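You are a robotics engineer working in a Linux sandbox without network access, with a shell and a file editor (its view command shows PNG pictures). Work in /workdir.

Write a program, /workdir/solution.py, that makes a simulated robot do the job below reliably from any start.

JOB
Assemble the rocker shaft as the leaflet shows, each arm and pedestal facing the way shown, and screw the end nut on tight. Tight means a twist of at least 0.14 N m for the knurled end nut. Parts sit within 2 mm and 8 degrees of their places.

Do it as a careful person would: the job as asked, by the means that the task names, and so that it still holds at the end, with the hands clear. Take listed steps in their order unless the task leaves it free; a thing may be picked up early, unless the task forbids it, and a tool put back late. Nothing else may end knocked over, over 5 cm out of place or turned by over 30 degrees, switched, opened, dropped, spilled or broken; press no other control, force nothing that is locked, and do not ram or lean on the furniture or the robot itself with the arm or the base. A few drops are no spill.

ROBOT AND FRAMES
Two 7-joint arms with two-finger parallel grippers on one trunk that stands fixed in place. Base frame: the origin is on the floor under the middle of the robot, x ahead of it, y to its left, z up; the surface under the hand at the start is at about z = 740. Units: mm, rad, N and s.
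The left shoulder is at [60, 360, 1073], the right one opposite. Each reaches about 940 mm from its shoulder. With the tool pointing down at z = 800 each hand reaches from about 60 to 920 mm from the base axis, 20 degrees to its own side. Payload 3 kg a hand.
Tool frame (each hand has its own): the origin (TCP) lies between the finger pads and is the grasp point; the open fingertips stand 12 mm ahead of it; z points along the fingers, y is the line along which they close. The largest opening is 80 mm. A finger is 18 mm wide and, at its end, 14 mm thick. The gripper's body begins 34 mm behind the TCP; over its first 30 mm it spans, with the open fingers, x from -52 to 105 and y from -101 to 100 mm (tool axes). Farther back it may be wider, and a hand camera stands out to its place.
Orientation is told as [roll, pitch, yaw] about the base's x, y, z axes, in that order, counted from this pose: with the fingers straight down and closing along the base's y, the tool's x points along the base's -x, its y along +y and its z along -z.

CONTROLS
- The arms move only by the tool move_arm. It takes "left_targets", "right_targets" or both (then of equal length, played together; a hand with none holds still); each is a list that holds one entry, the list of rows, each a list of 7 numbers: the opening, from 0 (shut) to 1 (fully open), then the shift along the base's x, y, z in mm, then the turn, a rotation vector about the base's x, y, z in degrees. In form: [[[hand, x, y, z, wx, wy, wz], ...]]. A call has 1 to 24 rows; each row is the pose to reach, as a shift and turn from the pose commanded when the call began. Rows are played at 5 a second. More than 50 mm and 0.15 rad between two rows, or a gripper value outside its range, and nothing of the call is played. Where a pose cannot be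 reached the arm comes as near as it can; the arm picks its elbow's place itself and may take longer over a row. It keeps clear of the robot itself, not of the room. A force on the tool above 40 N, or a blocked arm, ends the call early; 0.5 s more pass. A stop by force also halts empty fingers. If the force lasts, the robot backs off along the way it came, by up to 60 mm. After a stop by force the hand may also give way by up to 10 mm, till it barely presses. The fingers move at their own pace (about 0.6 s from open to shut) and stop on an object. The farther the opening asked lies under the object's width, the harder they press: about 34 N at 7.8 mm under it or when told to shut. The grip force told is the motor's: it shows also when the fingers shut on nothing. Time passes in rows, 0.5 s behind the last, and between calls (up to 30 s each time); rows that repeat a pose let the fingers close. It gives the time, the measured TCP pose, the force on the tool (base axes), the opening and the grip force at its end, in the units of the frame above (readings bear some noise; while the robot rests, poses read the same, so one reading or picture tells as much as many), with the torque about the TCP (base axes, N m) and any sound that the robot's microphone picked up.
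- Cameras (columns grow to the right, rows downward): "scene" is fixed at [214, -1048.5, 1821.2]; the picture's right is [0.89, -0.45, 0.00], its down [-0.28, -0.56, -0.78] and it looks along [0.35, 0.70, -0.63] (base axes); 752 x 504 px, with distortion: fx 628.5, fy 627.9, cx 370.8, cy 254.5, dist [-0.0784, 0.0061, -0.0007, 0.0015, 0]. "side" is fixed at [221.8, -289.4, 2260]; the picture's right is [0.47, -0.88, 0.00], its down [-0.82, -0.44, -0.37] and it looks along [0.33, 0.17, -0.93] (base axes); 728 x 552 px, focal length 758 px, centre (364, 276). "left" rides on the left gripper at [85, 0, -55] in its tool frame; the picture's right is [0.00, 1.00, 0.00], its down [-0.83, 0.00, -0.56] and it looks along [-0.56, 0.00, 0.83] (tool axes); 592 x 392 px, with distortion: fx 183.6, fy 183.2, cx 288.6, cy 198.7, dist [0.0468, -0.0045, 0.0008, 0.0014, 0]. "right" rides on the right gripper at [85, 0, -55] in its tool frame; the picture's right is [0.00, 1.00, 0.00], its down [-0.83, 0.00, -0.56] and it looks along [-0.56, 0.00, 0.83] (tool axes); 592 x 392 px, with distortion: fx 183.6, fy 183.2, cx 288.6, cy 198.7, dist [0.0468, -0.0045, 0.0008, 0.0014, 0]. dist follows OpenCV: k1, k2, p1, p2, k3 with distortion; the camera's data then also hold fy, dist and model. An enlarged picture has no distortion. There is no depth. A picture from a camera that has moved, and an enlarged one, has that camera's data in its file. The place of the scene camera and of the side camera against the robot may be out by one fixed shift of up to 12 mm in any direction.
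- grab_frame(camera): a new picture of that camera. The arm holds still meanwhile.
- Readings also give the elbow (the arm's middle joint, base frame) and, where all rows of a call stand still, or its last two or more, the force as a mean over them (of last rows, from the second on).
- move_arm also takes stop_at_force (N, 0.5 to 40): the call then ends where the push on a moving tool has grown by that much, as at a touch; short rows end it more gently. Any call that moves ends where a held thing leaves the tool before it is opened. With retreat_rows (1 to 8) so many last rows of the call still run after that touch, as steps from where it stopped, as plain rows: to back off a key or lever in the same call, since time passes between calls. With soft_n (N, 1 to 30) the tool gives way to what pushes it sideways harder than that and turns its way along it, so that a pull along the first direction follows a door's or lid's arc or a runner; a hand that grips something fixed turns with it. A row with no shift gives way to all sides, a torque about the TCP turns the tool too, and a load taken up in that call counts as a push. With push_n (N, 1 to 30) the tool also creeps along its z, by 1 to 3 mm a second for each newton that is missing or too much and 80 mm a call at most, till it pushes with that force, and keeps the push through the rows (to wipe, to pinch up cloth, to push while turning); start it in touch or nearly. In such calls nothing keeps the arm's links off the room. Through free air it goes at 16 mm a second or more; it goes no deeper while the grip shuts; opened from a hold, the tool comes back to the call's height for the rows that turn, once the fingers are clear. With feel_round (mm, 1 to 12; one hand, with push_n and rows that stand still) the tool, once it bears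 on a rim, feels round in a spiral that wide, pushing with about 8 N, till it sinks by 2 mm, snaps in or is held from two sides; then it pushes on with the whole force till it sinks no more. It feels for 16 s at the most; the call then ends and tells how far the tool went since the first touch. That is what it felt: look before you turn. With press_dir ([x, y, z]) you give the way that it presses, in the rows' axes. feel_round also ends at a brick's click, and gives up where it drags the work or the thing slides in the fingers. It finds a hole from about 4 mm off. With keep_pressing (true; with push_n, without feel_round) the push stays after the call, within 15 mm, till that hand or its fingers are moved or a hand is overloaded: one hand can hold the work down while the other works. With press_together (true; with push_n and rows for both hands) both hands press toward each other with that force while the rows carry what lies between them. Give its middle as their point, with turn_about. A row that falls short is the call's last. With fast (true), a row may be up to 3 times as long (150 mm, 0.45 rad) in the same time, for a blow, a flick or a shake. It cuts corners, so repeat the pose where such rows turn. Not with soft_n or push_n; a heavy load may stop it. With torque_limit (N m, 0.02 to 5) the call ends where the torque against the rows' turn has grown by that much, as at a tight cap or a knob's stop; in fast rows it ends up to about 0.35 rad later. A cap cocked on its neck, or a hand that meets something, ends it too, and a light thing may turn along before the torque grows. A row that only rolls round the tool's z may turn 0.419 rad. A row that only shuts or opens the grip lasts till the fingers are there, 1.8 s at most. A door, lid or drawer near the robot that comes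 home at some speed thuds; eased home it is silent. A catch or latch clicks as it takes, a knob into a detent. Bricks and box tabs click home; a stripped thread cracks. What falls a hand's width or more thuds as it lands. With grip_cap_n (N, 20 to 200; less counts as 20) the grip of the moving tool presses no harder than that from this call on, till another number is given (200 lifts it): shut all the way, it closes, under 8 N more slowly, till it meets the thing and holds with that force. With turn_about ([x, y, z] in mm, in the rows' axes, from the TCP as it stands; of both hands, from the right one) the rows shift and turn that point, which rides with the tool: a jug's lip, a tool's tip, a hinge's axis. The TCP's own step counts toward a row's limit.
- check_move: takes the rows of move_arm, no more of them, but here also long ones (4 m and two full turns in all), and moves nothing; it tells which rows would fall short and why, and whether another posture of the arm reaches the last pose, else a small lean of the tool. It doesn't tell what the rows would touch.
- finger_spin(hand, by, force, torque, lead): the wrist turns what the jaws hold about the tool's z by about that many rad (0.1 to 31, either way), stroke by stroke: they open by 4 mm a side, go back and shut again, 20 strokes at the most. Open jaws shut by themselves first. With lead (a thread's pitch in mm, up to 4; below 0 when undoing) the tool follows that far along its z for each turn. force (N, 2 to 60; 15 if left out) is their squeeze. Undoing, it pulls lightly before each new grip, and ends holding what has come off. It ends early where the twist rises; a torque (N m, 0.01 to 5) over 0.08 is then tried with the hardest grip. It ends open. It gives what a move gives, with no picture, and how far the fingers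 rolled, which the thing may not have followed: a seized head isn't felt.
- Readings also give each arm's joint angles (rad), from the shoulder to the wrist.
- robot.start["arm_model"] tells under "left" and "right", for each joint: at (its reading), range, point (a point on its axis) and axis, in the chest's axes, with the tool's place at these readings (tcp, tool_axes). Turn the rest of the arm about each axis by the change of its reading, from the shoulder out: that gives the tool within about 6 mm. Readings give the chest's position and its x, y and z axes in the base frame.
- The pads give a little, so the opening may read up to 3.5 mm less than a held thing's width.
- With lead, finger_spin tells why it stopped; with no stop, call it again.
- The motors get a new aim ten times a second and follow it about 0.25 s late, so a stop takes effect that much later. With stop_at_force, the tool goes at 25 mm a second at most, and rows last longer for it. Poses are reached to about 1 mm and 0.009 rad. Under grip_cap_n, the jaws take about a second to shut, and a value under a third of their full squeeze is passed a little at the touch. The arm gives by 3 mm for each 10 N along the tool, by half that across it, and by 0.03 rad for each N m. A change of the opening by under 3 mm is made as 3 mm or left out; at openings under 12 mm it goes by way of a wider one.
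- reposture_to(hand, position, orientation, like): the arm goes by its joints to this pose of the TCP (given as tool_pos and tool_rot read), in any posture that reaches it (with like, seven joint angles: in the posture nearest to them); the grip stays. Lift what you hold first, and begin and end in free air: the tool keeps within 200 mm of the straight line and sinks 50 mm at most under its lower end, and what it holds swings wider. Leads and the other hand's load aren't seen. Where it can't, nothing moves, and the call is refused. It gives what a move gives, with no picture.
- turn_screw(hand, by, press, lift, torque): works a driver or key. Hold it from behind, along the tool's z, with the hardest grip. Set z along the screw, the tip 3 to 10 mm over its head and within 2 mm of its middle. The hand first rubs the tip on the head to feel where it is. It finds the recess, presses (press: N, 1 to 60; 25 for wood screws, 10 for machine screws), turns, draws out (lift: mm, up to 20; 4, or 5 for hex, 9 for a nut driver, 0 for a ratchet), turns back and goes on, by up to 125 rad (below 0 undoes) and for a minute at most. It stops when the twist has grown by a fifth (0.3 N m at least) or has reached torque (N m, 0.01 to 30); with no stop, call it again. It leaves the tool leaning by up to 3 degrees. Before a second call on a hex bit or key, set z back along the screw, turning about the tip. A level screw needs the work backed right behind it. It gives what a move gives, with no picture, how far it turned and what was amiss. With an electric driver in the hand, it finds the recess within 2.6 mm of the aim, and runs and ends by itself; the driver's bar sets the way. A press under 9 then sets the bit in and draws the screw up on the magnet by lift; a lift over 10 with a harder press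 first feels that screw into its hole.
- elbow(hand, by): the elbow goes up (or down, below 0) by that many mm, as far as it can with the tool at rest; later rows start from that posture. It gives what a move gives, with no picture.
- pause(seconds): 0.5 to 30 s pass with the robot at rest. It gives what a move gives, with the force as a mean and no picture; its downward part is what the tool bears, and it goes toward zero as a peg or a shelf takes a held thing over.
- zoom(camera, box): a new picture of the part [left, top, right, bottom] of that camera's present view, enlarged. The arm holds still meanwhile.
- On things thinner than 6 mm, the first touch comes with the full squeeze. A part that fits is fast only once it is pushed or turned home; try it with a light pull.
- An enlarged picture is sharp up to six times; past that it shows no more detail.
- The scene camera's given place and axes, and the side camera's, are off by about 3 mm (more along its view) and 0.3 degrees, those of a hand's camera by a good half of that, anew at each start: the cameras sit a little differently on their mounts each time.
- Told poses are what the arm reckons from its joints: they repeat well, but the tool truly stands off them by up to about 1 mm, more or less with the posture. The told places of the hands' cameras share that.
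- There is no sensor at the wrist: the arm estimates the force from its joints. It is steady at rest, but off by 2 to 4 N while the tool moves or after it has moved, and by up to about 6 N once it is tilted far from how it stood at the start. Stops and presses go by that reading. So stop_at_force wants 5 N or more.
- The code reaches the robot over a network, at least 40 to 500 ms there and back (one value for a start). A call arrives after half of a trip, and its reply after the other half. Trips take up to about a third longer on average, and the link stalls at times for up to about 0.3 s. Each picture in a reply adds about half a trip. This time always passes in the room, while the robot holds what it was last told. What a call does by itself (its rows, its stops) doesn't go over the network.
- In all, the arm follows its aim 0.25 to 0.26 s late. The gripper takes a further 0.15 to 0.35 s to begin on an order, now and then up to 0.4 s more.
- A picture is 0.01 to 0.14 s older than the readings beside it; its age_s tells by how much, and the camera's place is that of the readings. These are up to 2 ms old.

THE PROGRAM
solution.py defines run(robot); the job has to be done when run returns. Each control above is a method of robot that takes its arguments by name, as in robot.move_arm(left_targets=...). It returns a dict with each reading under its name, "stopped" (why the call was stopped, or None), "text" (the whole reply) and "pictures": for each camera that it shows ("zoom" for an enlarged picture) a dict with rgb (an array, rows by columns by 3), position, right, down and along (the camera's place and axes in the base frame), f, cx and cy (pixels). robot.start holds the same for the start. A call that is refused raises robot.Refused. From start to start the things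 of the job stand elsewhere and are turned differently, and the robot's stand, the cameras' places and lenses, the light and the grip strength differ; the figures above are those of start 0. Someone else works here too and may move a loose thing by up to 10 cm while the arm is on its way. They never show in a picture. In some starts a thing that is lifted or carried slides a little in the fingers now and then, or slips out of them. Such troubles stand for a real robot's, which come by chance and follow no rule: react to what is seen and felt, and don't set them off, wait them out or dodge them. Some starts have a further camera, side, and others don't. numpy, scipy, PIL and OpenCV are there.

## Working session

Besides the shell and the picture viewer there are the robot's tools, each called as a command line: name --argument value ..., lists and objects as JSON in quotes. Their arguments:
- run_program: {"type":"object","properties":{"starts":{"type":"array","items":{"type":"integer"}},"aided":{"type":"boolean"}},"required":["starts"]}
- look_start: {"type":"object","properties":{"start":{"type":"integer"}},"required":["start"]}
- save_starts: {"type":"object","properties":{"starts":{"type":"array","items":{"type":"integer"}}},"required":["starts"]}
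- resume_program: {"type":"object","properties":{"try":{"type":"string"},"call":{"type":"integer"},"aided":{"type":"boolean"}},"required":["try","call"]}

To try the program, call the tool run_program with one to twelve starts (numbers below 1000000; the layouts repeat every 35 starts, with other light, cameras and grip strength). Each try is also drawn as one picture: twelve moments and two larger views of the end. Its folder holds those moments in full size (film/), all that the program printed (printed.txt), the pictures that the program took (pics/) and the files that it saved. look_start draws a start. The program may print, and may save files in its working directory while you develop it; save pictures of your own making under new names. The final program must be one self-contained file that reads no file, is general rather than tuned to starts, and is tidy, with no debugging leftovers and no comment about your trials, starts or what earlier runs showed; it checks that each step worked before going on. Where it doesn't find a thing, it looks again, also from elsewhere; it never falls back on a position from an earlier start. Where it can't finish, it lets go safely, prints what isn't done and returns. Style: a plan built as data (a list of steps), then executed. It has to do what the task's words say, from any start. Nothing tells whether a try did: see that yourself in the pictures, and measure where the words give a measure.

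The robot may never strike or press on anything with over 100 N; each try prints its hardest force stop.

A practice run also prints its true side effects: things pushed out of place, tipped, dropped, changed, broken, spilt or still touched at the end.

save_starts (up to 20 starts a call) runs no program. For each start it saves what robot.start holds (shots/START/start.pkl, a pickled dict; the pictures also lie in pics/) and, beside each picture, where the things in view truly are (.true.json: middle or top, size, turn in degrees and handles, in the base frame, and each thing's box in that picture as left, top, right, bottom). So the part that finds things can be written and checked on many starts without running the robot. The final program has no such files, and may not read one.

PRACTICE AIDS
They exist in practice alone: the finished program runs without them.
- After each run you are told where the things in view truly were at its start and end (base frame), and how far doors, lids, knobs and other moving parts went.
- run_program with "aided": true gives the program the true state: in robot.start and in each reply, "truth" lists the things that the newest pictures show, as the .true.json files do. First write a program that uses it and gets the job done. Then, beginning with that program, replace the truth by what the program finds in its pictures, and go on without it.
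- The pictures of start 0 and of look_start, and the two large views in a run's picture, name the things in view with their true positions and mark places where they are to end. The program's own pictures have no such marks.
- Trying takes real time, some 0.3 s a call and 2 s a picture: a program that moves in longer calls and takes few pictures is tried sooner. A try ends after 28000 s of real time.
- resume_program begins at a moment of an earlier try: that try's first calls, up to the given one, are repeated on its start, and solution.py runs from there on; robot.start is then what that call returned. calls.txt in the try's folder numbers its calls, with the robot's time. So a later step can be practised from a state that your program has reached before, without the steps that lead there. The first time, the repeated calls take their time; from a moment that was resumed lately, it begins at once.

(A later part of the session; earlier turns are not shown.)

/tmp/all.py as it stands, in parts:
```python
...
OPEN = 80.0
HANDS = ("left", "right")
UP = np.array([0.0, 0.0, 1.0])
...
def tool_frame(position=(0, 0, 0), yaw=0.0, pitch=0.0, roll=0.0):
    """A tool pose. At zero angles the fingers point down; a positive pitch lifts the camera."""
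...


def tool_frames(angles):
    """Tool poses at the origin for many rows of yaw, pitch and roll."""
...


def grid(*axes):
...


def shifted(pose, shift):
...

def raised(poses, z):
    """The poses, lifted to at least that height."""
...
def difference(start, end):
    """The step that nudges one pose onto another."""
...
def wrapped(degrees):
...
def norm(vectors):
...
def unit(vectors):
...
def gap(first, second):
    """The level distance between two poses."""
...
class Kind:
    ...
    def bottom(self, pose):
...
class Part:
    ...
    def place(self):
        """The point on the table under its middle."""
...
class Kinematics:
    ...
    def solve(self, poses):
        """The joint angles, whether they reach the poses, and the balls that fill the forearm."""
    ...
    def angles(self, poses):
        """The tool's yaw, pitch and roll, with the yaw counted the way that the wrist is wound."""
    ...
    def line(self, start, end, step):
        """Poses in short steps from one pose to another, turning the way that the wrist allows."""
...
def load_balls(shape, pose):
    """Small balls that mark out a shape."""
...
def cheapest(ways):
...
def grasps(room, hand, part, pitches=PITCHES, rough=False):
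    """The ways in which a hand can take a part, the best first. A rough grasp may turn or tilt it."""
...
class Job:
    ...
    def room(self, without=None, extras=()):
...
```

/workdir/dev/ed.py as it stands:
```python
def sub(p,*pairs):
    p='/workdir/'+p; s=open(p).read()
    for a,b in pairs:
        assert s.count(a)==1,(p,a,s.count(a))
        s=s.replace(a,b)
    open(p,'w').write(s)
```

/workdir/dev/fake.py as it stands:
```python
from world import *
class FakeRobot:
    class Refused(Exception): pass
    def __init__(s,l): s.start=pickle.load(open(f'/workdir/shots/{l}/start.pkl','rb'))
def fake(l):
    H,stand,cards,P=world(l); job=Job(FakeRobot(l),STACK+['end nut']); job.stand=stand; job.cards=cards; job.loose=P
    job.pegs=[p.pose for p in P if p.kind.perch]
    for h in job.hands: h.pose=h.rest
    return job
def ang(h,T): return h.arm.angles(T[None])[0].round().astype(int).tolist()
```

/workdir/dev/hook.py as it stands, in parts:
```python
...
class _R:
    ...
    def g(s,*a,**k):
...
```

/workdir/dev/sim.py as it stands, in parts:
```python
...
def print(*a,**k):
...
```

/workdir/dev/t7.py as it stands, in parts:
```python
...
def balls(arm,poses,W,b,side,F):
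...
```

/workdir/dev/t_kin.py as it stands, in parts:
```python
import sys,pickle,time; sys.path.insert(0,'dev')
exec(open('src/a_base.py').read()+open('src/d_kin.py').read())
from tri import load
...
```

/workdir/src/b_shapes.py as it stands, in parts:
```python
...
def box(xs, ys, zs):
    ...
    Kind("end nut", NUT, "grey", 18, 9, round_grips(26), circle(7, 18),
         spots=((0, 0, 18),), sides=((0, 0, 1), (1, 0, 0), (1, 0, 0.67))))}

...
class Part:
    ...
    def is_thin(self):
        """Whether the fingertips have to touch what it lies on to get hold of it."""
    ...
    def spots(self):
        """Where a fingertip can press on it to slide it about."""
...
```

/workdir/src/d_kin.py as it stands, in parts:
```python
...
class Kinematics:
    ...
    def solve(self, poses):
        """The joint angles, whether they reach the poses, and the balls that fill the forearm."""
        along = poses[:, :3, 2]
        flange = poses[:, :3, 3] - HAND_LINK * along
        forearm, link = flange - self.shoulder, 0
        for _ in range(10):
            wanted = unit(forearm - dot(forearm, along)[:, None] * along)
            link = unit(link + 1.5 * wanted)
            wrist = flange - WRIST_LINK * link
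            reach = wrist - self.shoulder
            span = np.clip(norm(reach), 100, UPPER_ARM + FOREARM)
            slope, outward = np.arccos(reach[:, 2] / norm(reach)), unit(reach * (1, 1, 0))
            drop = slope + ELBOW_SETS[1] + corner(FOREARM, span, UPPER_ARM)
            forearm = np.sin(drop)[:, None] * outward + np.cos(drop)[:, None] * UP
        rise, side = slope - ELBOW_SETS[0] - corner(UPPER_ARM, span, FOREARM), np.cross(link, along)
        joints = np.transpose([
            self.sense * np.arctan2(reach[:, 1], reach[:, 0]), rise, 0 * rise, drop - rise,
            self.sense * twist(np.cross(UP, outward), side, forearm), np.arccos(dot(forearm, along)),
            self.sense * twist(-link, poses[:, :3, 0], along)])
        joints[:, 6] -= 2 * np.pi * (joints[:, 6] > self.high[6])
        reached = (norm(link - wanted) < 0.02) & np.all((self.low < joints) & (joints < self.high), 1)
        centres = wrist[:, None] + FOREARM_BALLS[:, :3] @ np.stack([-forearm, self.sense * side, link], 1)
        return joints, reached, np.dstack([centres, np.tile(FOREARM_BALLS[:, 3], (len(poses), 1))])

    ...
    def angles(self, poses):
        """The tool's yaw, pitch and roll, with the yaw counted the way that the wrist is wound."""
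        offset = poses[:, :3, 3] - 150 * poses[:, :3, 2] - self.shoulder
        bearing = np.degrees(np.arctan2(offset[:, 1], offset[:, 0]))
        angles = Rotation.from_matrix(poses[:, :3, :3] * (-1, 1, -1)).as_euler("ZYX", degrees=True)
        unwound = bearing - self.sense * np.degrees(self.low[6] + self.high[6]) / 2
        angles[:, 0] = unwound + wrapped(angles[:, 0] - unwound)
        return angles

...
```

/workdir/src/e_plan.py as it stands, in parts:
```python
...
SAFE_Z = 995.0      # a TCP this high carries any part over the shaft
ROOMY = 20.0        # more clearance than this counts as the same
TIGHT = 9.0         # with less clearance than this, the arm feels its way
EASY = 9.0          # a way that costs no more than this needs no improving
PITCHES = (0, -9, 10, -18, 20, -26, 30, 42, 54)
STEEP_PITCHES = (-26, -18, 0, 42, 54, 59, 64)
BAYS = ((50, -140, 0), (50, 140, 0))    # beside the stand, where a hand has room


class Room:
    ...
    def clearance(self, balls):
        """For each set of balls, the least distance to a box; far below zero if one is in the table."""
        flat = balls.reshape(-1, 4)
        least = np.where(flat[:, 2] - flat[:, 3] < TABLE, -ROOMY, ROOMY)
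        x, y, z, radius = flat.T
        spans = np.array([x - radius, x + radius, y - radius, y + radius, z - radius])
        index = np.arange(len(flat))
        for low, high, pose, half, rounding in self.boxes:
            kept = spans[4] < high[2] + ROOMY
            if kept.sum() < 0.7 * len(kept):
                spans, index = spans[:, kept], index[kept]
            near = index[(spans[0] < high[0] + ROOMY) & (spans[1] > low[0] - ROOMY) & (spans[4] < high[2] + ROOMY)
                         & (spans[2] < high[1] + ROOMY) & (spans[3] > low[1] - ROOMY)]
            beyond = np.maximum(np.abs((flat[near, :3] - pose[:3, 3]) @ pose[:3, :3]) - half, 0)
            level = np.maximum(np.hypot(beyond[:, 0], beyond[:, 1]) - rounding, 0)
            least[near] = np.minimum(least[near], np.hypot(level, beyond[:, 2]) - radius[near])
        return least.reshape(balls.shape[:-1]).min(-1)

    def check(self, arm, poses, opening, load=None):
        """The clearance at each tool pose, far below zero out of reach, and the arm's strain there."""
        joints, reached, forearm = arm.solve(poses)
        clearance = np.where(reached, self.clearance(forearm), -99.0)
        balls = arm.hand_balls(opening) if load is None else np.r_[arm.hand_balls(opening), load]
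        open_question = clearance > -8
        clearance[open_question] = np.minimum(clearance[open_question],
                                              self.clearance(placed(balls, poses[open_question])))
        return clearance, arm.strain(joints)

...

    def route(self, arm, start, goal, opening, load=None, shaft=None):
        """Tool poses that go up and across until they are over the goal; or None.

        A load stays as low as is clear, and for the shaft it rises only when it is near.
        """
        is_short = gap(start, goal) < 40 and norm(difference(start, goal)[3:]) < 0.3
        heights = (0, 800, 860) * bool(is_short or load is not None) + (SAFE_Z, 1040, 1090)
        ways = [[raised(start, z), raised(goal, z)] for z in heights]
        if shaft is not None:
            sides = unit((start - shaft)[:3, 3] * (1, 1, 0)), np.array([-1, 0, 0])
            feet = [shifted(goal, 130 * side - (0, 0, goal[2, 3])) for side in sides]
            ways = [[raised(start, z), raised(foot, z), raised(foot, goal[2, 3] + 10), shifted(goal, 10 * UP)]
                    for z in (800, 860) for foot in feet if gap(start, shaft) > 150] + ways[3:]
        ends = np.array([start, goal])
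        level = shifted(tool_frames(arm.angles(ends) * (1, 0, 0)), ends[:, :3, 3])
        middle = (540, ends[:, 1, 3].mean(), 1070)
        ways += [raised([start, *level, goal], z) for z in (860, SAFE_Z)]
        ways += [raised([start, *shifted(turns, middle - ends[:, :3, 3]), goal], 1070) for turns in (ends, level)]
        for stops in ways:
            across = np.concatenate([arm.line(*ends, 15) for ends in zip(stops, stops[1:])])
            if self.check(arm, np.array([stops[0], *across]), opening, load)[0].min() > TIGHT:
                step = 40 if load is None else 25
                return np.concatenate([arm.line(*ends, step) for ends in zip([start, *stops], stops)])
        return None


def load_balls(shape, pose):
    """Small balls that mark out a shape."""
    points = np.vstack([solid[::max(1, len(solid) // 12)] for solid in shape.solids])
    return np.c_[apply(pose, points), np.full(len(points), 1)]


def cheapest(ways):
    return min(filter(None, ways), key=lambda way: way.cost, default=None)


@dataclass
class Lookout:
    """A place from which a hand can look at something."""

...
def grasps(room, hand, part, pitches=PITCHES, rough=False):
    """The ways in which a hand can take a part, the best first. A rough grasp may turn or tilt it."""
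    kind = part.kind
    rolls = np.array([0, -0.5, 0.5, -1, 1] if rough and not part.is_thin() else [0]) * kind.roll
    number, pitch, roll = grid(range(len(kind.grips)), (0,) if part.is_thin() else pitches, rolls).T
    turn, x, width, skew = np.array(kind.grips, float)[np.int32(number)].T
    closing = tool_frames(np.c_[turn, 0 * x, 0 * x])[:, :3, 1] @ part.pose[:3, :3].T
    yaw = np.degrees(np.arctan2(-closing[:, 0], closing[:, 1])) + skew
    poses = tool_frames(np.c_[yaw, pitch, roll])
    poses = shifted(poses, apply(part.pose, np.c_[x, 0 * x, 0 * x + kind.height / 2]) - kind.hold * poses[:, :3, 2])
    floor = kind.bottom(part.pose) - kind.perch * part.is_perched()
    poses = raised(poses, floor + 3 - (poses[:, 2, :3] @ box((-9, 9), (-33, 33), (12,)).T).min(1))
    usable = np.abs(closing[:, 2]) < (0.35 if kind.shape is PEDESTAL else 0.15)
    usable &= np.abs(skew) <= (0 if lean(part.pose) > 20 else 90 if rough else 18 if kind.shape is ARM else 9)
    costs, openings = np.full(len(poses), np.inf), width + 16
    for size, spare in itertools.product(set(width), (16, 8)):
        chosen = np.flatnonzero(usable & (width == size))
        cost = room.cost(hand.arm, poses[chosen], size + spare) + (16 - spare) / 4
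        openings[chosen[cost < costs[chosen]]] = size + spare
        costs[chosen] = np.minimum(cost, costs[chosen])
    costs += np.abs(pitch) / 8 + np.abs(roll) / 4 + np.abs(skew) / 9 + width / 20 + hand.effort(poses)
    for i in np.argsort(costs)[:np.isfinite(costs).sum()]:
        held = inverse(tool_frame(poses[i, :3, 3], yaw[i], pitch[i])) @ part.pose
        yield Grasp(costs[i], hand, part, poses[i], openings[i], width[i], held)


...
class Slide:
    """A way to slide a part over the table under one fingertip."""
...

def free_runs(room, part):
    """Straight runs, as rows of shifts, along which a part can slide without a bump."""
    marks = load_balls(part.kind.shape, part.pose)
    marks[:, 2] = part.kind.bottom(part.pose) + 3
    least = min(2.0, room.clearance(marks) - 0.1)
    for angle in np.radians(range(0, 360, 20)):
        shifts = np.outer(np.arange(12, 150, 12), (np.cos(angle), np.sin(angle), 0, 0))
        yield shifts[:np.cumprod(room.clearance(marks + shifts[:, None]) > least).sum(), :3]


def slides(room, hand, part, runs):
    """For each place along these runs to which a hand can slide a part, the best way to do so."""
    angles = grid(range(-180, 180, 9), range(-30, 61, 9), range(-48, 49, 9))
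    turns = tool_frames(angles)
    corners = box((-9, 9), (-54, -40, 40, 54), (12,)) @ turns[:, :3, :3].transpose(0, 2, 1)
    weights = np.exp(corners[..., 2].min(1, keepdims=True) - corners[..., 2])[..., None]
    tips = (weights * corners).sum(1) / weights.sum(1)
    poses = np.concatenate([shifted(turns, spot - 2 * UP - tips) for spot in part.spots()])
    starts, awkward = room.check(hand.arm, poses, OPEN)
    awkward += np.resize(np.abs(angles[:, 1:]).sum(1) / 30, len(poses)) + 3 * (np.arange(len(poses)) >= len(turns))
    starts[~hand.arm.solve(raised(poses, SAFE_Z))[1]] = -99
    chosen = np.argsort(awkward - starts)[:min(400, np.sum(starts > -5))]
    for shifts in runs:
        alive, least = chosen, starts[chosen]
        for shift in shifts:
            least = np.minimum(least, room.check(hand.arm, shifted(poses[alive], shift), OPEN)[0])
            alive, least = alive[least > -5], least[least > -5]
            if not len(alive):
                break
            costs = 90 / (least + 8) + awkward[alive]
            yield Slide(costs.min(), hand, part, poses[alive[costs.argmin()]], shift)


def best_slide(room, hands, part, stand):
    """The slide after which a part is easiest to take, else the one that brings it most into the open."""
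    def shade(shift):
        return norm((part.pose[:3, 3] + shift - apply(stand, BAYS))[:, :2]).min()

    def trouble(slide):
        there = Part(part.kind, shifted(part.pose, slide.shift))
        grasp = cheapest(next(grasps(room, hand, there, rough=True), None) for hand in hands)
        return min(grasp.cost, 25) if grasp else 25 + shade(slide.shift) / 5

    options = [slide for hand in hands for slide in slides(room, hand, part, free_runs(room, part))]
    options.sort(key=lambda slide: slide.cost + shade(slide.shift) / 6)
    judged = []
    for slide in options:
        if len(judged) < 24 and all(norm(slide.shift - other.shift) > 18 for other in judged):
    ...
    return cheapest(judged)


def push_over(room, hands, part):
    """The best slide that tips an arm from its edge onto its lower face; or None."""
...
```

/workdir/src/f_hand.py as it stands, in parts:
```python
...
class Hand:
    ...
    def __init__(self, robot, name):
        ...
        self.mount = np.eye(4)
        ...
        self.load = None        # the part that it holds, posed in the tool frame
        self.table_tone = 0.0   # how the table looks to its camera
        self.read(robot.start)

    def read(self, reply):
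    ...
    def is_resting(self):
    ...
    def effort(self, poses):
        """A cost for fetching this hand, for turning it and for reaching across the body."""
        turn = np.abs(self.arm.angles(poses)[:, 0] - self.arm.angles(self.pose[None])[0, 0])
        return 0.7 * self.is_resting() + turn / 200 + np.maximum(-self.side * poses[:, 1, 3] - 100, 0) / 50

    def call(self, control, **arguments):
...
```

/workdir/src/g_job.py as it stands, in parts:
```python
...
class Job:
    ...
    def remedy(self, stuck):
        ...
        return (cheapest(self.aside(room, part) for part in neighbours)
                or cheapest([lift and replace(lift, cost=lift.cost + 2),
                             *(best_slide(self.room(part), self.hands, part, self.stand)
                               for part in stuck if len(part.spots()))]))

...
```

```bash
cd /workdir/dev; cp -r ../src /tmp/src_017; python3 - <<'E'
from ed import sub
s=open('/workdir/src/e_plan.py').read()
a=s.index('    def route(self'); b=s.index('def load_balls')
s=s[:a]+'''    def route(self, arm, start, goal, opening, load=None, shaft=None):
        """Tool poses that go up and across until they are over the goal; or None."""
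        best, most = None, 1.0
        for stops in courses(arm, start, goal, load is not None, shaft):
            across = np.concatenate([stops[:1], *(arm.line(*ends, 15) for ends in zip(stops, stops[1:]))])
            clearance = self.check(arm, across, opening, load)[0]
            least = clearance[np.argmax(clearance > OUT_OF_REACH):].min()
            if least > most:
                best, most = stops, least
            if most > TIGHT:
                break
        if best is None:
            return None
        return np.concatenate([arm.line(*ends, 40 if load is None else 25) for ends in zip([start, *best], best)])


def courses(arm, start, goal, loaded, shaft):
    """Rows of poses by which a hand may pass from over one pose to over another, the simplest first.

    A load stays as low as is clear, and for the shaft it rises only when it is near.
    """
    ends = np.array([start, goal])
    if shaft is not None and gap(start, shaft) > 150:
        sides = unit((start - shaft)[:3, 3] * (1, 1, 0)), np.array([-1, 0, 0])
        for z, side in itertools.product((800, 860), sides):
            foot = shifted(goal, (shaft - goal)[:3, 3] + 140 * side)
            yield np.array([*raised([start, foot], z), raised(foot, goal[2, 3]), goal])
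    is_short = gap(start, goal) < 40 and norm(difference(start, goal)[3:]) < 0.3
    for z in (0, 800, 860) * bool(is_short or loaded) + (SAFE_Z, 1040, 1090):
        yield raised(ends, z)
    level = shifted(tool_frames(arm.angles(ends) * (1, 0, 0)), ends[:, :3, 3])
    for z in (860, SAFE_Z):
        yield raised([start, *level, goal], z)
    for z, x, turns in itertools.product((1020, 1090), (620, 540, 460), (ends, level)):
        middle = (x, ends[:, 1, 3].mean(), z)
        yield raised([start, *shifted(turns, middle - ends[:, :3, 3]), goal], SAFE_Z)


'''+s[b:]
a=s.index('def slides(room'); b=s.index('def best_slide')
s=s[:a]+'''def touches(room, hand, spots, press):
    """Roomy tool poses that press a corner of the open jaws on one of the spots, and how awkward each is."""
    tries = grid(range(-180, 180, 12), range(-48, 73, 12), range(-60, 61, 12), range(len(spots)))
    jitter, found = np.random.default_rng(0).normal(size=(1200, 4)) * (1, 1, 1, 0), []
    for spread in (5, 2.5, 0):
        turns = tool_frames(tries[:, :3])
        corners = box((-9, 9), (-54, -40, 40, 54), (12,)) @ turns[:, :3, :3].transpose(0, 2, 1)
        weights = np.exp(corners @ press - (corners @ press).max(1, keepdims=True))[..., None]
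        poses = shifted(turns, spots[np.int32(tries[:, 3])] - (weights * corners).sum(1) / weights.sum(1))
        clearance, awkward = room.check(hand.arm, poses, OPEN)
        awkward += np.abs(tries[:, 1:3]).sum(1) / 30 + 3 * (tries[:, 3] > 0) + hand.effort(poses)
        clearance[~hand.arm.solve(raised(poses, SAFE_Z))[1]] = OUT_OF_REACH
        best = np.argsort(awkward - clearance)[:200]
        found += [(poses[i], awkward[i]) for i in best if clearance[i] > 1.5]
        tries = np.repeat(tries[best], 6, 0) + spread * jitter
    return np.reshape([pose for pose, _ in found], (-1, 4, 4)), np.array([awkward for _, awkward in found])


def slides(room, hand, part, runs, spots=None, press=-UP):
    """For each place along these runs to which a fingertip on a part can go, the best way to do so."""
    poses, awkward = touches(room, hand, part.spots() - 3 * UP if spots is None else spots, press)
    starts = room.check(hand.arm, poses, OPEN)[0]
    for shifts in runs:
        alive, least = np.arange(len(poses)), starts
        for shift in shifts:
            least = np.minimum(least, room.check(hand.arm, shifted(poses[alive], shift), OPEN)[0])
            alive, least = alive[least > 1.5], least[least > 1.5]
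            if not len(alive):
                break
            costs = 36 / least + awkward[alive]
            yield Slide(costs.min(), hand, part, poses[alive[costs.argmin()]], shift)


'''+s[b:]
open('/workdir/src/e_plan.py','w').write(s)
sub('src/e_plan.py',("EASY = 9.0 ","OUT_OF_REACH = -99.0    # stands for the clearance of a pose that the arm can't take\nEASY = 9.0 "),
 ("self.clearance(forearm), -99.0)","self.clearance(forearm), OUT_OF_REACH)"),
 ("return least.reshape(balls.shape[:-1]).min(-1)","return least.reshape(balls.shape[:-1]).min(-1, initial=ROOMY)"))
sub('src/b_shapes.py',('''         spots=((0, 0, 18),), sides=((0, 0, 1), (1, 0, 0), (1, 0, 0.67))))}''','''         spots=((0, 0, 18),), sides=((0, 0, 1), (1, 0, 0), (1, 0, 0.67)), roll=0))}'''))
sub('src/e_plan.py',("rolls = np.array([0, -0.5, 0.5, -1, 1] if rough and not part.is_thin() else [0]) * kind.roll","rolls = np.unique(np.linspace(-1, 1, 5) * kind.roll * (rough and not part.is_thin()))"))
sub('src/f_hand.py',('''        """A cost for fetching this hand, for turning it and for reaching across the body."""
        turn = np.abs(self.arm.angles(poses)[:, 0] - self.arm.angles(self.pose[None])[0, 0])
        return 0.7 * self.is_resting() + turn / 200 + np.maximum(-self.side * poses[:, 1, 3] - 100, 0) / 50
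''','''        """A cost for fetching this hand, turning it, reaching across the body and repeating a failure."""
        turn = np.abs(self.arm.angles(poses)[:, 0] - self.arm.angles(self.pose[None])[0, 0])
        repeats = sum((norm((poses - pose)[:, :3, 3]) < 60) & (np.abs(poses - pose)[:, :3, :3].max((1, 2)) < 0.25)
                      for pose in self.failures)
        return (0.7 * self.is_resting() + turn / 200 + np.maximum(-self.side * poses[:, 1, 3] - 100, 0) / 50
                + 12 * repeats)
'''),("        self.table_tone = 0.0 ","        self.failures = []      # poses that it failed to get to or to work at\n        self.table_tone = 0.0 "))
E
OMP_NUM_THREADS=1 timeout 570 python3 sim.py 24 25 5 8 13 16 3 0 19 31 32 33 30 2;  for l in 24 25 5 8 13 16 3; do echo L$l; grep -v '^take' /tmp/sim_${l}_0.txt | head -8 | cut -c1-170; done
```

```text
L24/0 FAIL aside 1 slides [] troubles 6 worst 9 calls 143 cpu 12
L25/0 ok aside 1 slides [6, 9, 16, 16, 16, 17, 17, 16, 17, 16, 17, 16, 17, 18, 16, 16, 15, 16, 18, 14, 18, 18, 17, 17, 18, 14, 14, 15, 16, 18, 18, 14, 16, 15, 13] troubles 3 worst 9 calls 465 cpu 178
L5/0 ok aside 3 slides [11, 14, 16, 20, 5, 5] troubles 0 worst 9 calls 277 cpu 57
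L8/0 ok aside 1 slides [5] troubles 0 worst 9 calls 216 cpu 12
L13/0 ok aside 2 slides [3] troubles 0 worst -20 calls 221 cpu 11
L16/0 ok aside 2 slides [8] troubles 0 worst 9 calls 225 cpu 11
L3/0 FAIL aside 6 slides [] troubles 6 worst 9 calls 22 cpu 2
L0/0 ok aside 2 slides [13] troubles 0 worst 9 calls 222 cpu 11
L19/0 ok aside 0 slides [10, 9] troubles 0 worst 9 calls 207 cpu 17
L31/0 ok aside 0 slides [12] troubles 0 worst 9 calls 198 cpu 15
L32/0 ok aside 1 slides [6] troubles 0 worst 9 calls 216 cpu 11
L33/0 ok aside 1 slides [7] troubles 0 worst 9 calls 216 cpu 13
L30/0 ok aside 1 slides [14, 12] troubles 0 worst -20 calls 228 cpu 23
L2/0 ok aside 1 slides [] troubles 0 worst 9 calls 210 cpu 10
L24
ASIDE blue arm left (50,163,759|-60,0,7) cost 9.1 clear 7 20 (-240,-71,759|-0,0,0)
PRINT thread pedestal - the pedestal lies where no hand can take it
PRINT thread pedestal - the pedestal lies where no hand can take it
PRINT thread pedestal - the pedestal lies where no hand can take it
PRINT thread pedestal - the pedestal lies where no hand can take it
PRINT thread pedestal - the pedestal lies where no hand can take it
PRINT thread pedestal - the pedestal lies where no hand can take it
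L25
SLIDE pedestal (172,-6,740|-107,0,0) right (176,-23,808|-57,24,52) [-24. -42.   0.] cost 59.5 clear 6
SLIDE pedestal (148,-49,740|-107,0,0) right (161,-128,780|6,-26,-8) [-34.  12.   0.] cost 18.2 clear 9
SLIDE pedestal (114,-36,740|-107,0,0) right (150,-25,801|-60,24,36) [-9. -8.  0.] cost 16.0 clear 16
SLIDE pedestal (106,-44,740|-107,0,0) right (142,-33,801|-60,24,36) [9. 8. 0.] cost 15.9 clear 16
SLIDE pedestal (116,-36,740|-107,0,0) right (152,-28,801|-61,27,37) [-9. -8.  0.] cost 16.3 clear 16
SLIDE pedestal (106,-43,740|-107,0,0) right (143,-33,801|-58,26,37) [9. 8. 0.] cost 16.2 clear 17
SLIDE pedestal (116,-36,740|-107,0,0) right (153,-28,801|-61,27,37) [-9. -8.  0.] cost 16.4 clear 17
SLIDE pedestal (107,-43,740|-107,0,0) right (143,-30,800|-57,24,35) [9. 8. 0.] cost 16.5 clear 16
L5
ASIDE blue arm left (31,138,756|-68,0,0) cost 7.0 clear 8 20 (-170,-70,756|-8,0,0)
SLIDE pedestal (79,25,740|65,0,0) left (95,-21,785|-158,-16,13) [ 6. 35.  0.] cost 13.9 clear 11
SLIDE pedestal (85,60,740|65,0,0) left (103,14,779|-155,-14,7) [ -2. -12.   0.] cost 13.7 clear 14
SLIDE pedestal (83,48,740|65,0,0) left (102,2,779|-154,-14,8) [ 9. -8.  0.] cost 13.0 clear 16
SLIDE pedestal (92,41,740|65,0,0) left (108,-5,787|-159,-15,16) [ 9. -8.  0.] cost 9.9 clear 20
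ASIDE pedestal left (103,36,759|56,20,0) cost 8.0 clear 5 20 (-247,-150,759|-4,20,0)
SLIDE pedestal (155,35,740|-19,0,0) left (167,-11,798|-153,-7,32) [-48.   0.   0.] cost 17.8 clear 5
SLIDE pedestal (107,35,740|-19,0,0) left (106,-1,798|-173,-19,32) [ -19. -106.    0.] cost 12.6 clear 5
L8
SLIDE blue arm (179,-35,740|-80,0,0) left (149,-7,798|172,21,-43) [-37. -31.   0.] cost 17.2 clear 5
ASIDE blue arm right (139,-67,761|10,-26,7) cost 11.5 clear 7 20 (-247,-240,761|160,-26,0)
PRINT nut at 930.0
L13
ASIDE pedestal left (103,320,759|6,0,0) cost 3.9 clear 7 20 (-190,0,759|6,0,0)
ASIDE blue arm left (91,180,756|-33,-9,0) cost 9.7 clear 5 20 (-249,100,756|177,-9,0)
SLIDE blue arm (190,34,740|50,0,0) right (207,46,807|-31,19,57) [ -60. -104.    0.] cost 10.8 clear 3
   ! clearance -20 right (207,46,802|-31,19,57) {'stop_at_force': 7}
   ! clearance -20 right (147,-58,802|-31,19,57) {'stop_at_force': 16}
PRINT nut at 930.0
L16
ASIDE pedestal left (168,52,764|46,10,-14) cost 9.9 clear 7 20 (-188,-68,764|-14,10,0)
SLIDE end nut (125,-35,740|-61,0,0) left (121,-77,791|177,-3,28) [-25. 142.   0.] cost 8.4 clear 8
ASIDE end nut left (103,107,758|179,-9,0) cost 6.0 clear 7 20 (-249,-170,758|179,-9,0)
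PRINT nut at 930.0
L3
ASIDE spring right (82,-56,764|-121,42,-13) cost 18.2 clear 5 20 (-305,32,763|-1,42,-0)
PRINT make_room - the right hand has no clear route
ASIDE spring right (82,-57,764|-121,42,-13) cost 18.2 clear 5 20 (-305,32,763|-1,42,-0)
PRINT make_room - the right hand has no clear route
ASIDE spring right (82,-57,764|-121,42,-13) cost 18.1 clear 5 20 (-305,32,763|-1,42,-0)
PRINT make_room - the right hand has no clear route
ASIDE spring right (81,-57,764|-121,42,-13) cost 18.1 clear 5 20 (-305,32,763|-1,42,-0)
PRINT make_room - the right hand has no clear route
```

```bash
cd /workdir/dev; cat > t31.py <<'E'
from fake import *
for l in map(int,sys.argv[1:]):
    job=fake(l); part=max([p for p in job.loose if not p.kind.perch],key=lambda p:p.pose[0,3]-abs(p.pose[1,3]-job.stand[1,3])); room=job.room(part); s=job.stand[:3,3]
    marks=load_balls(part.kind.shape,part.pose); marks[:,2]=743; t=time.time()
    print('L',l,part.kind.name,(part.pose[:3,3]-s).round()); ys=range(140,-141,-20); print('    ',*['%7d'%y for y in ys])
    for x in range(180,59,-20):
        row=[]
        for y in ys:
            sh=np.r_[s[:2]+(x,y)-part.pose[:2,3],0]
            if room.clearance(marks+np.r_[sh,0])<1: row.append('      #'); continue
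            p=Part(part.kind,shifted(part.pose,sh)); g=cheapest(next(grasps(room,h,p,rough=True),None) for h in job.hands)
            c=[]
            for h in job.hands:
                P,_=touches(room,h,p.spots()[:1]-3*UP,-UP); c.append(room.check(h.arm,P,80)[0].max() if len(P) else 0)
            row.append('%2s %1s%-3s'%('%d'%g.cost if g else '.', 'LR'[np.argmax(c)] if max(c) else '',int(max(c)) or ''))
        print('%4d'%x,*row)
    print(time.time()-t)
E
(OMP_NUM_THREADS=1 python3 t31.py 25 24 > /tmp/o1 & OMP_NUM_THREADS=1 python3 t31.py 5 13 > /tmp/o2; wait; cat /tmp/o1 /tmp/o2)
```

```text
L 25 pedestal [172.  -6.   0.]
         140     120     100      80      60      40      20       0     -20     -40     -60     -80    -100    -120    -140
 180       #       #       #       #  .       .       .       .       .       .       . R6         #       #       #       #
 160       #       #       #       #  .       .       .       .       . R12   . R10        #       #       #       #       #
 140       #       #       #       #  . L12   . L9    . R3    . R12   . R15   . R14   . R18        #       #       #       #
 120  7 L20   7 L20   8 L20  10 L18  17 L12   . L13   . R17   . R19   . R19  16 R18  15 R19        #       #       #       #
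 100  6 L20   6 L20   8 L20   9 L20  13 L20  16 L11   . R8    . R13  23 R13  15 R18        #       #       #       #       #
  80  6 L20   6 L20   6 L20        #       #       #       #       #       #       #       #       #       #       #       #
  60  3 L20   3 L20   5 L20        #       #       #       #       #       #       #       #       #       #       #       #
12.648398160934448
L 24 pedestal [166. -40.   0.]
         140     120     100      80      60      40      20       0     -20     -40     -60     -80    -100    -120    -140
 180       #       #       #       #       #       #       #  .       .       .       .            #       #       #       #
 160       #       #       #       #       #       #       #  .       .       .       .            #       #       #       #
 140       #       #       #       #       #       #       #  .       .       . R4    . R14  15 R17  13 R19        #       #
 120       #       #       #       #       #       #       #  .       . R5    . R12  19 R18  13 R19  14 R20        #       #
 100       #       #       #       #       #       #       #  . L7    . L6   17 R17  14 R20  11 R20        #       #       #
  80       #       # 12 L20  10 L17  12 L11        #       #       #       #       #       #       #       #       #       #
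  60       #       # 10 L20        #       #       #       #       #       #       #       #       #       #       #       #
8.038025140762329
L 5 pedestal [154.  37.   0.]
         140     120     100      80      60      40      20       0     -20     -40     -60     -80    -100    -120    -140
 180       #       #       #  .       .       .       . L3    . L9    . L6    . R8    . R10        #       #       #       #
 160       #       #       #  .       . L2    . L5    . L7    . L10   . R15  17 R18        #       #       #       #       #
 140       #       #       #  . L4    . L10   . L13   . L14  19 R15   . R17   . R20  12 R20   7 R19        #       #       #
 120       #       #       #  . L8    . L9         #  . R15   . L20  24 R20   . R20  10 R20   7 L20   6 L20   8 L20        #
 100       #       #       #  . L14        #       #       #  . L15  18 L17  14 R20   8 L20   6 L20   6 L20        #       #
  80       #       #       #       #       #       #       #       #  . R17  16 R18   7 R20   4 L20   4 L20        #       #
  60       #  7 L19  11 L18        #       #       #       #       #       #       #       #       #       #       #       #
14.107656717300415
L 13 blue arm [189.  34.   0.]
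         140     120     100      80      60      40      20       0     -20     -40     -60     -80    -100    -120    -140
 180       #       #       #       #       # 17 R11  14 R14  10 R15   9 R15  11 R13   . R8         #       #       #       #
 160       #       #       #       #       # 16 R14  12 R16   8 R18   7 R20  11 R18        #       #       #       #       #
 140       #       #       #       # 20 R12  13 R20  10 R20   7 R20   5 R20   5 R20   6 R20        #       #       #       #
 120       #       #       #       # 13 R16  12 R20  11 R20   7 R20   7 R20   8 R20   6 R20        #  6 R20   5 R20   5 R20 
 100       #       #       #  8 R19   9 R16  11 R20  11 R20  11 R20   . R19        #       #       #  6 R20   7 R20   6 R20 
  80 15 L12  11 L20   9 L20   9 R17  10 R13        #       #       #       #       #       #       #       #  7 R20        #
  60  6 L20   6 L20   8 L20        #       #       #       #       #       #       #       #       #       #       #       #
12.230682611465454
```

```bash
cd /workdir/dev; cat > t30.py <<'E'
from fake import *
def show(l,hn,a,b,opening):
    job=fake(l); h=job.hands[HANDS.index(hn)]; room=job.room(); arm=h.arm
    for st in list(courses(arm,a,b,False,None))[3:8]:
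        print([tuple(p[:3,3].round().astype(int).tolist()) for p in st], arm.angles(st)[:,0].round())
        for e in zip(st,st[1:]):
            L=arm.line(*e,15); c=room.check(arm,L,opening)[0]; J=arm.solve(L)[0]; print('   ',c.min(),J[c.argmin(),3:].round(2),c.argmin(),len(L))
show(3,'right',tool_frame((770,-127,940),30),tool_frame((852,-86,794),-121,42,-13),40)
E
OMP_NUM_THREADS=1 python3 t30.py
```

```text
[(770, -127, 940), (770, -127, 940), (852, -86, 860), (852, -86, 860)] [  30.   30.  239. -121.]
    20.0 [ 1.26 -0.    1.11 -0.21] 0 1
    -99.0 [ 0.5  -0.    1.38 -2.59] 22 35
    -99.0 [ 0.47  0.01  1.34 -3.75] 0 70
[(770, -127, 995), (770, -127, 995), (852, -86, 995), (852, -86, 995)] [  30.   30.  239. -121.]
    20.0 [ 1.2  -0.    1.22 -0.21] 0 1
    -99.0 [ 0.47 -0.    1.54 -2.18] 18 35
    -99.0 [ 0.47  0.01  1.52 -3.75] 0 70
[(770, -127, 995), (620, -106, 1020), (620, -106, 1020), (852, -86, 995)] [  30.   30.  239. -121.]
    20.0 [ 1.29 -0.    1.19 -0.2 ] 0 11
    -99.0 [ 2.29 -0.28  0.22 -2.5 ] 31 45
    20.0 [2.08 1.06 0.76 1.57] 0 16
[(770, -127, 995), (620, -106, 1020), (620, -106, 1020), (852, -86, 995)] [  30.   30.  239. -121.]
    20.0 [ 1.29 -0.    1.19 -0.2 ] 0 11
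    -99.0 [ 1.88  0.    1.02 -3.64] 33 35
    -99.0 [ 1.87  0.01  1.01 -3.67] 0 70
[(770, -127, 995), (540, -106, 1020), (540, -106, 1020), (852, -86, 995)] [  30.   30.  239. -121.]
    20.0 [ 1.29  0.    1.19 -0.2 ] 0 16
    -99.0 [ 2.52 -0.44  0.19 -2.3 ] 31 45
    20.0 [2.34 1.14 0.69 1.52] 0 21
```

```bash
cd /workdir/dev; python3 - <<'E'
from ed import sub
sub('src/d_kin.py',('''        offset = poses[:, :3, 3] - 150 * poses[:, :3, 2] - self.shoulder
        bearing = np.degrees(np.arctan2(offset[:, 1], offset[:, 0]))
        angles = Rotation.from_matrix(poses[:, :3, :3] * (-1, 1, -1)).as_euler("ZYX", degrees=True)
        unwound = bearing - self.sense * np.degrees(self.low[6] + self.high[6]) / 2
        angles[:, 0] = unwound + wrapped(angles[:, 0] - unwound)
''','''        joints = self.solve(poses)[0]
        wound = self.sense * np.degrees(joints[:, 0] - joints[:, 6])
        angles = Rotation.from_matrix(poses[:, :3, :3] * (-1, 1, -1)).as_euler("ZYX", degrees=True)
        angles[:, 0] = wound + wrapped(angles[:, 0] - wound)
'''),('''        joints[:, 6] -= 2 * np.pi * (joints[:, 6] > self.high[6])
''','''        joints[:, 6] -= 2 * np.pi * (joints[:, 6] > np.pi + (self.low[6] + self.high[6]) / 2)
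'''))
s=open('/workdir/src/e_plan.py').read()
a=s.index('def best_slide'); b=s.index('def push_over')
s=s[:a]+'''def best_slide(room, hands, part):
    """The slide after which a part is easiest to take, else the one that ends nearest to such a place."""
    def trouble(shift):
        there = Part(part.kind, shifted(part.pose, shift))
        grasp = cheapest(next(grasps(room, hand, there, rough=True), None) for hand in hands)
        return grasp.cost if grasp else np.inf

    options = [slide for hand in hands for slide in slides(room, hand, part, free_runs(room, part))]
    shifts = grid(range(-140, 21, 20), range(-140, 141, 20), (0,))
    shifts = shifts[has_room(room, part, shifts)]
    shifts = shifts[np.argsort(norm(shifts))[:70 * bool(options)]]
    troubles = np.array([trouble(shift) for shift in shifts])
    options.sort(key=lambda slide: slide.cost / 2 + np.min(troubles + norm(shifts - slide.shift) / 3, initial=99))
    return cheapest(replace(slide, cost=slide.cost / 2 + min(
        trouble(slide.shift), 10 + np.min(troubles + norm(shifts - slide.shift) / 3, initial=99)))
        for slide in options[:12])


'''+s[b:]
a=s.index('def free_runs'); b=s.index('def touches')
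s=s[:a]+'''def has_room(room, part, shifts):
    """Whether a part would bump into nothing after each of the shifts."""
    marks = load_balls(part.kind.shape, part.pose)
    marks[:, 2] = part.kind.bottom(part.pose) + 3
    return room.clearance(marks + shifts[:, None] @ np.eye(3, 4)) > min(2.0, room.clearance(marks) - 0.1)


def free_runs(room, part):
    """Straight runs, as rows of shifts, along which a part can slide without a bump."""
    for angle in np.radians(range(0, 360, 15)):
        shifts = np.outer(np.arange(12, 150, 12), (np.cos(angle), np.sin(angle), 0))
        yield shifts[:np.cumprod(has_room(room, part, shifts)).sum()]


'''+s[b:]
open('/workdir/src/e_plan.py','w').write(s)
sub('src/e_plan.py',("BAYS = ((50, -140, 0), (50, 140, 0))    # beside the stand, where a hand has room\n",""))
sub('src/g_job.py',('''                or cheapest([lift and replace(lift, cost=lift.cost + 2),
                             *(best_slide(self.room(part), self.hands, part, self.stand)
                               for part in stuck if len(part.spots()))]))''','''                or cheapest([lift and replace(lift, cost=lift.cost - 3),
                             *(best_slide(self.room(part), self.hands, part) for part in stuck if len(part.spots()))]))'''))
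E
OMP_NUM_THREADS=1 timeout 570 python3 sim.py 25 5 8 13 16 3 0 19 31 32 33 30 2 9 10 4 23 27 20;  for l in 25 5 8 13 16 3 9; do echo L$l; grep -v '^take' /tmp/sim_${l}_0.txt | grep -v "nut at" | head -8 | cut -c1-170; done
```

```text
L25/0 ok aside 1 slides [2, 6] troubles 0 worst -99 calls 227 cpu 33
L5/0 ok aside 3 slides [14, 7] troubles 0 worst 9 calls 250 cpu 68
L8/0 ok aside 0 slides [4] troubles 0 worst 9 calls 206 cpu 14
L13/0 ok aside 2 slides [3] troubles 0 worst 9 calls 221 cpu 18
L16/0 ok aside 2 slides [11] troubles 0 worst 9 calls 224 cpu 14
L3/0 ok aside 1 slides [] troubles 0 worst 9 calls 206 cpu 9
L0/0 ok aside 2 slides [13] troubles 0 worst 9 calls 222 cpu 14
L19/0 ok aside 1 slides [9] troubles 0 worst 9 calls 210 cpu 18
L31/0 ok aside 0 slides [18] troubles 0 worst -99 calls 200 cpu 22
L32/0 ok aside 1 slides [6] troubles 0 worst -99 calls 217 cpu 14
L33/0 ok aside 1 slides [5] troubles 0 worst 9 calls 218 cpu 17
L30/0 ok aside 1 slides [13, 11] troubles 0 worst -20 calls 228 cpu 45
L2/0 ok aside 1 slides [] troubles 0 worst 9 calls 210 cpu 12
L9/0 ok aside 3 slides [6, 13] troubles 0 worst -20 calls 247 cpu 50
L10/0 ok aside 2 slides [15] troubles 0 worst 9 calls 224 cpu 16
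L4/0 ok aside 1 slides [8] troubles 0 worst 9 calls 213 cpu 12
L23/0 ok aside 0 slides [4] troubles 0 worst 9 calls 195 cpu 28
L27/0 ok aside 1 slides [13] troubles 0 worst 9 calls 213 cpu 11
L20/0 ok aside 1 slides [7] troubles 0 worst 9 calls 213 cpu 25
L25
SLIDE pedestal (172,-6,740|-107,0,0) right (176,-23,808|-57,24,52) [-30. -52.   0.] cost 39.0 clear 2
SLIDE pedestal (142,-59,740|-107,0,0) right (152,-108,778|9,-22,-5) [-35.   9.   0.] cost 16.1 clear 6
ASIDE pedestal right (106,-53,764|-89,30,14) cost 13.2 clear 3 20 (-236,-32,764|1,30,0)
   ! clearance -99 right (100,-56,1090|-64,24,11) {'stop_at_force': 15}
L5
ASIDE blue arm left (31,138,756|-68,0,0) cost 7.0 clear 8 20 (-170,-70,756|-8,0,0)
SLIDE pedestal (79,25,740|65,0,0) left (96,-17,792|-162,-21,22) [23.  6.  0.] cost 10.1 clear 14
ASIDE pedestal left (103,33,759|65,20,0) cost 7.7 clear 4 20 (-247,-150,759|5,20,0)
SLIDE pedestal (155,37,740|-19,0,0) left (182,1,792|40,10,-23) [-24.   0.   0.] cost 18.0 clear 7
ASIDE pedestal left (139,36,759|71,10,0) cost 9.6 clear 2 20 (-167,-238,759|11,10,0)
L8
SLIDE blue arm (179,-35,740|-80,0,0) left (152,-4,796|171,19,-40) [-42. -42.   0.] cost 15.5 clear 4
L13
ASIDE pedestal left (103,320,759|6,0,0) cost 3.9 clear 7 20 (-190,0,759|6,0,0)
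ASIDE blue arm left (91,180,756|-33,-9,0) cost 9.7 clear 5 20 (-249,100,756|177,-9,0)
SLIDE blue arm (190,34,740|50,0,0) right (227,37,801|-36,12,48) [-59. -59.   0.] cost 13.9 clear 3
L16
ASIDE pedestal left (168,52,764|46,10,-14) cost 9.9 clear 7 20 (-188,-68,764|-14,10,0)
SLIDE end nut (125,-35,740|-61,0,0) left (124,-64,802|178,-9,45) [-37. 139.   0.] cost 8.3 clear 11
ASIDE end nut left (89,106,758|-97,-9,0) cost 5.7 clear 8 20 (-249,-170,758|173,-9,0)
L3
ASIDE spring right (82,-56,764|-121,42,-13) cost 13.2 clear 5 20 (-305,32,763|-1,42,-0)
L9
ASIDE spring right (119,-13,759|-67,30,0) cost 9.1 clear 8 20 (-226,80,759|-7,30,0)
ASIDE end nut right (151,-257,758|-5,-9,0) cost 10.8 clear 2 20 (-251,300,758|-5,-9,-0)
SLIDE pedestal (185,6,740|-5,0,0) right (194,20,812|-30,8,60) [-24. -42.   0.] cost 12.5 clear 6
   ! clearance -20 right (194,20,807|-30,8,60) {'stop_at_force': 7}
   ! clearance -20 right (170,-22,807|-30,8,60) {'stop_at_force': 16}
SLIDE pedestal (162,-36,740|-5,0,0) right (182,-2,798|-34,8,32) [-21. -12.   0.] cost 9.4 clear 13
ASIDE pedestal right (149,-50,759|-77,10,0) cost 11.6 clear 4 20 (-168,-132,759|13,10,0)
```

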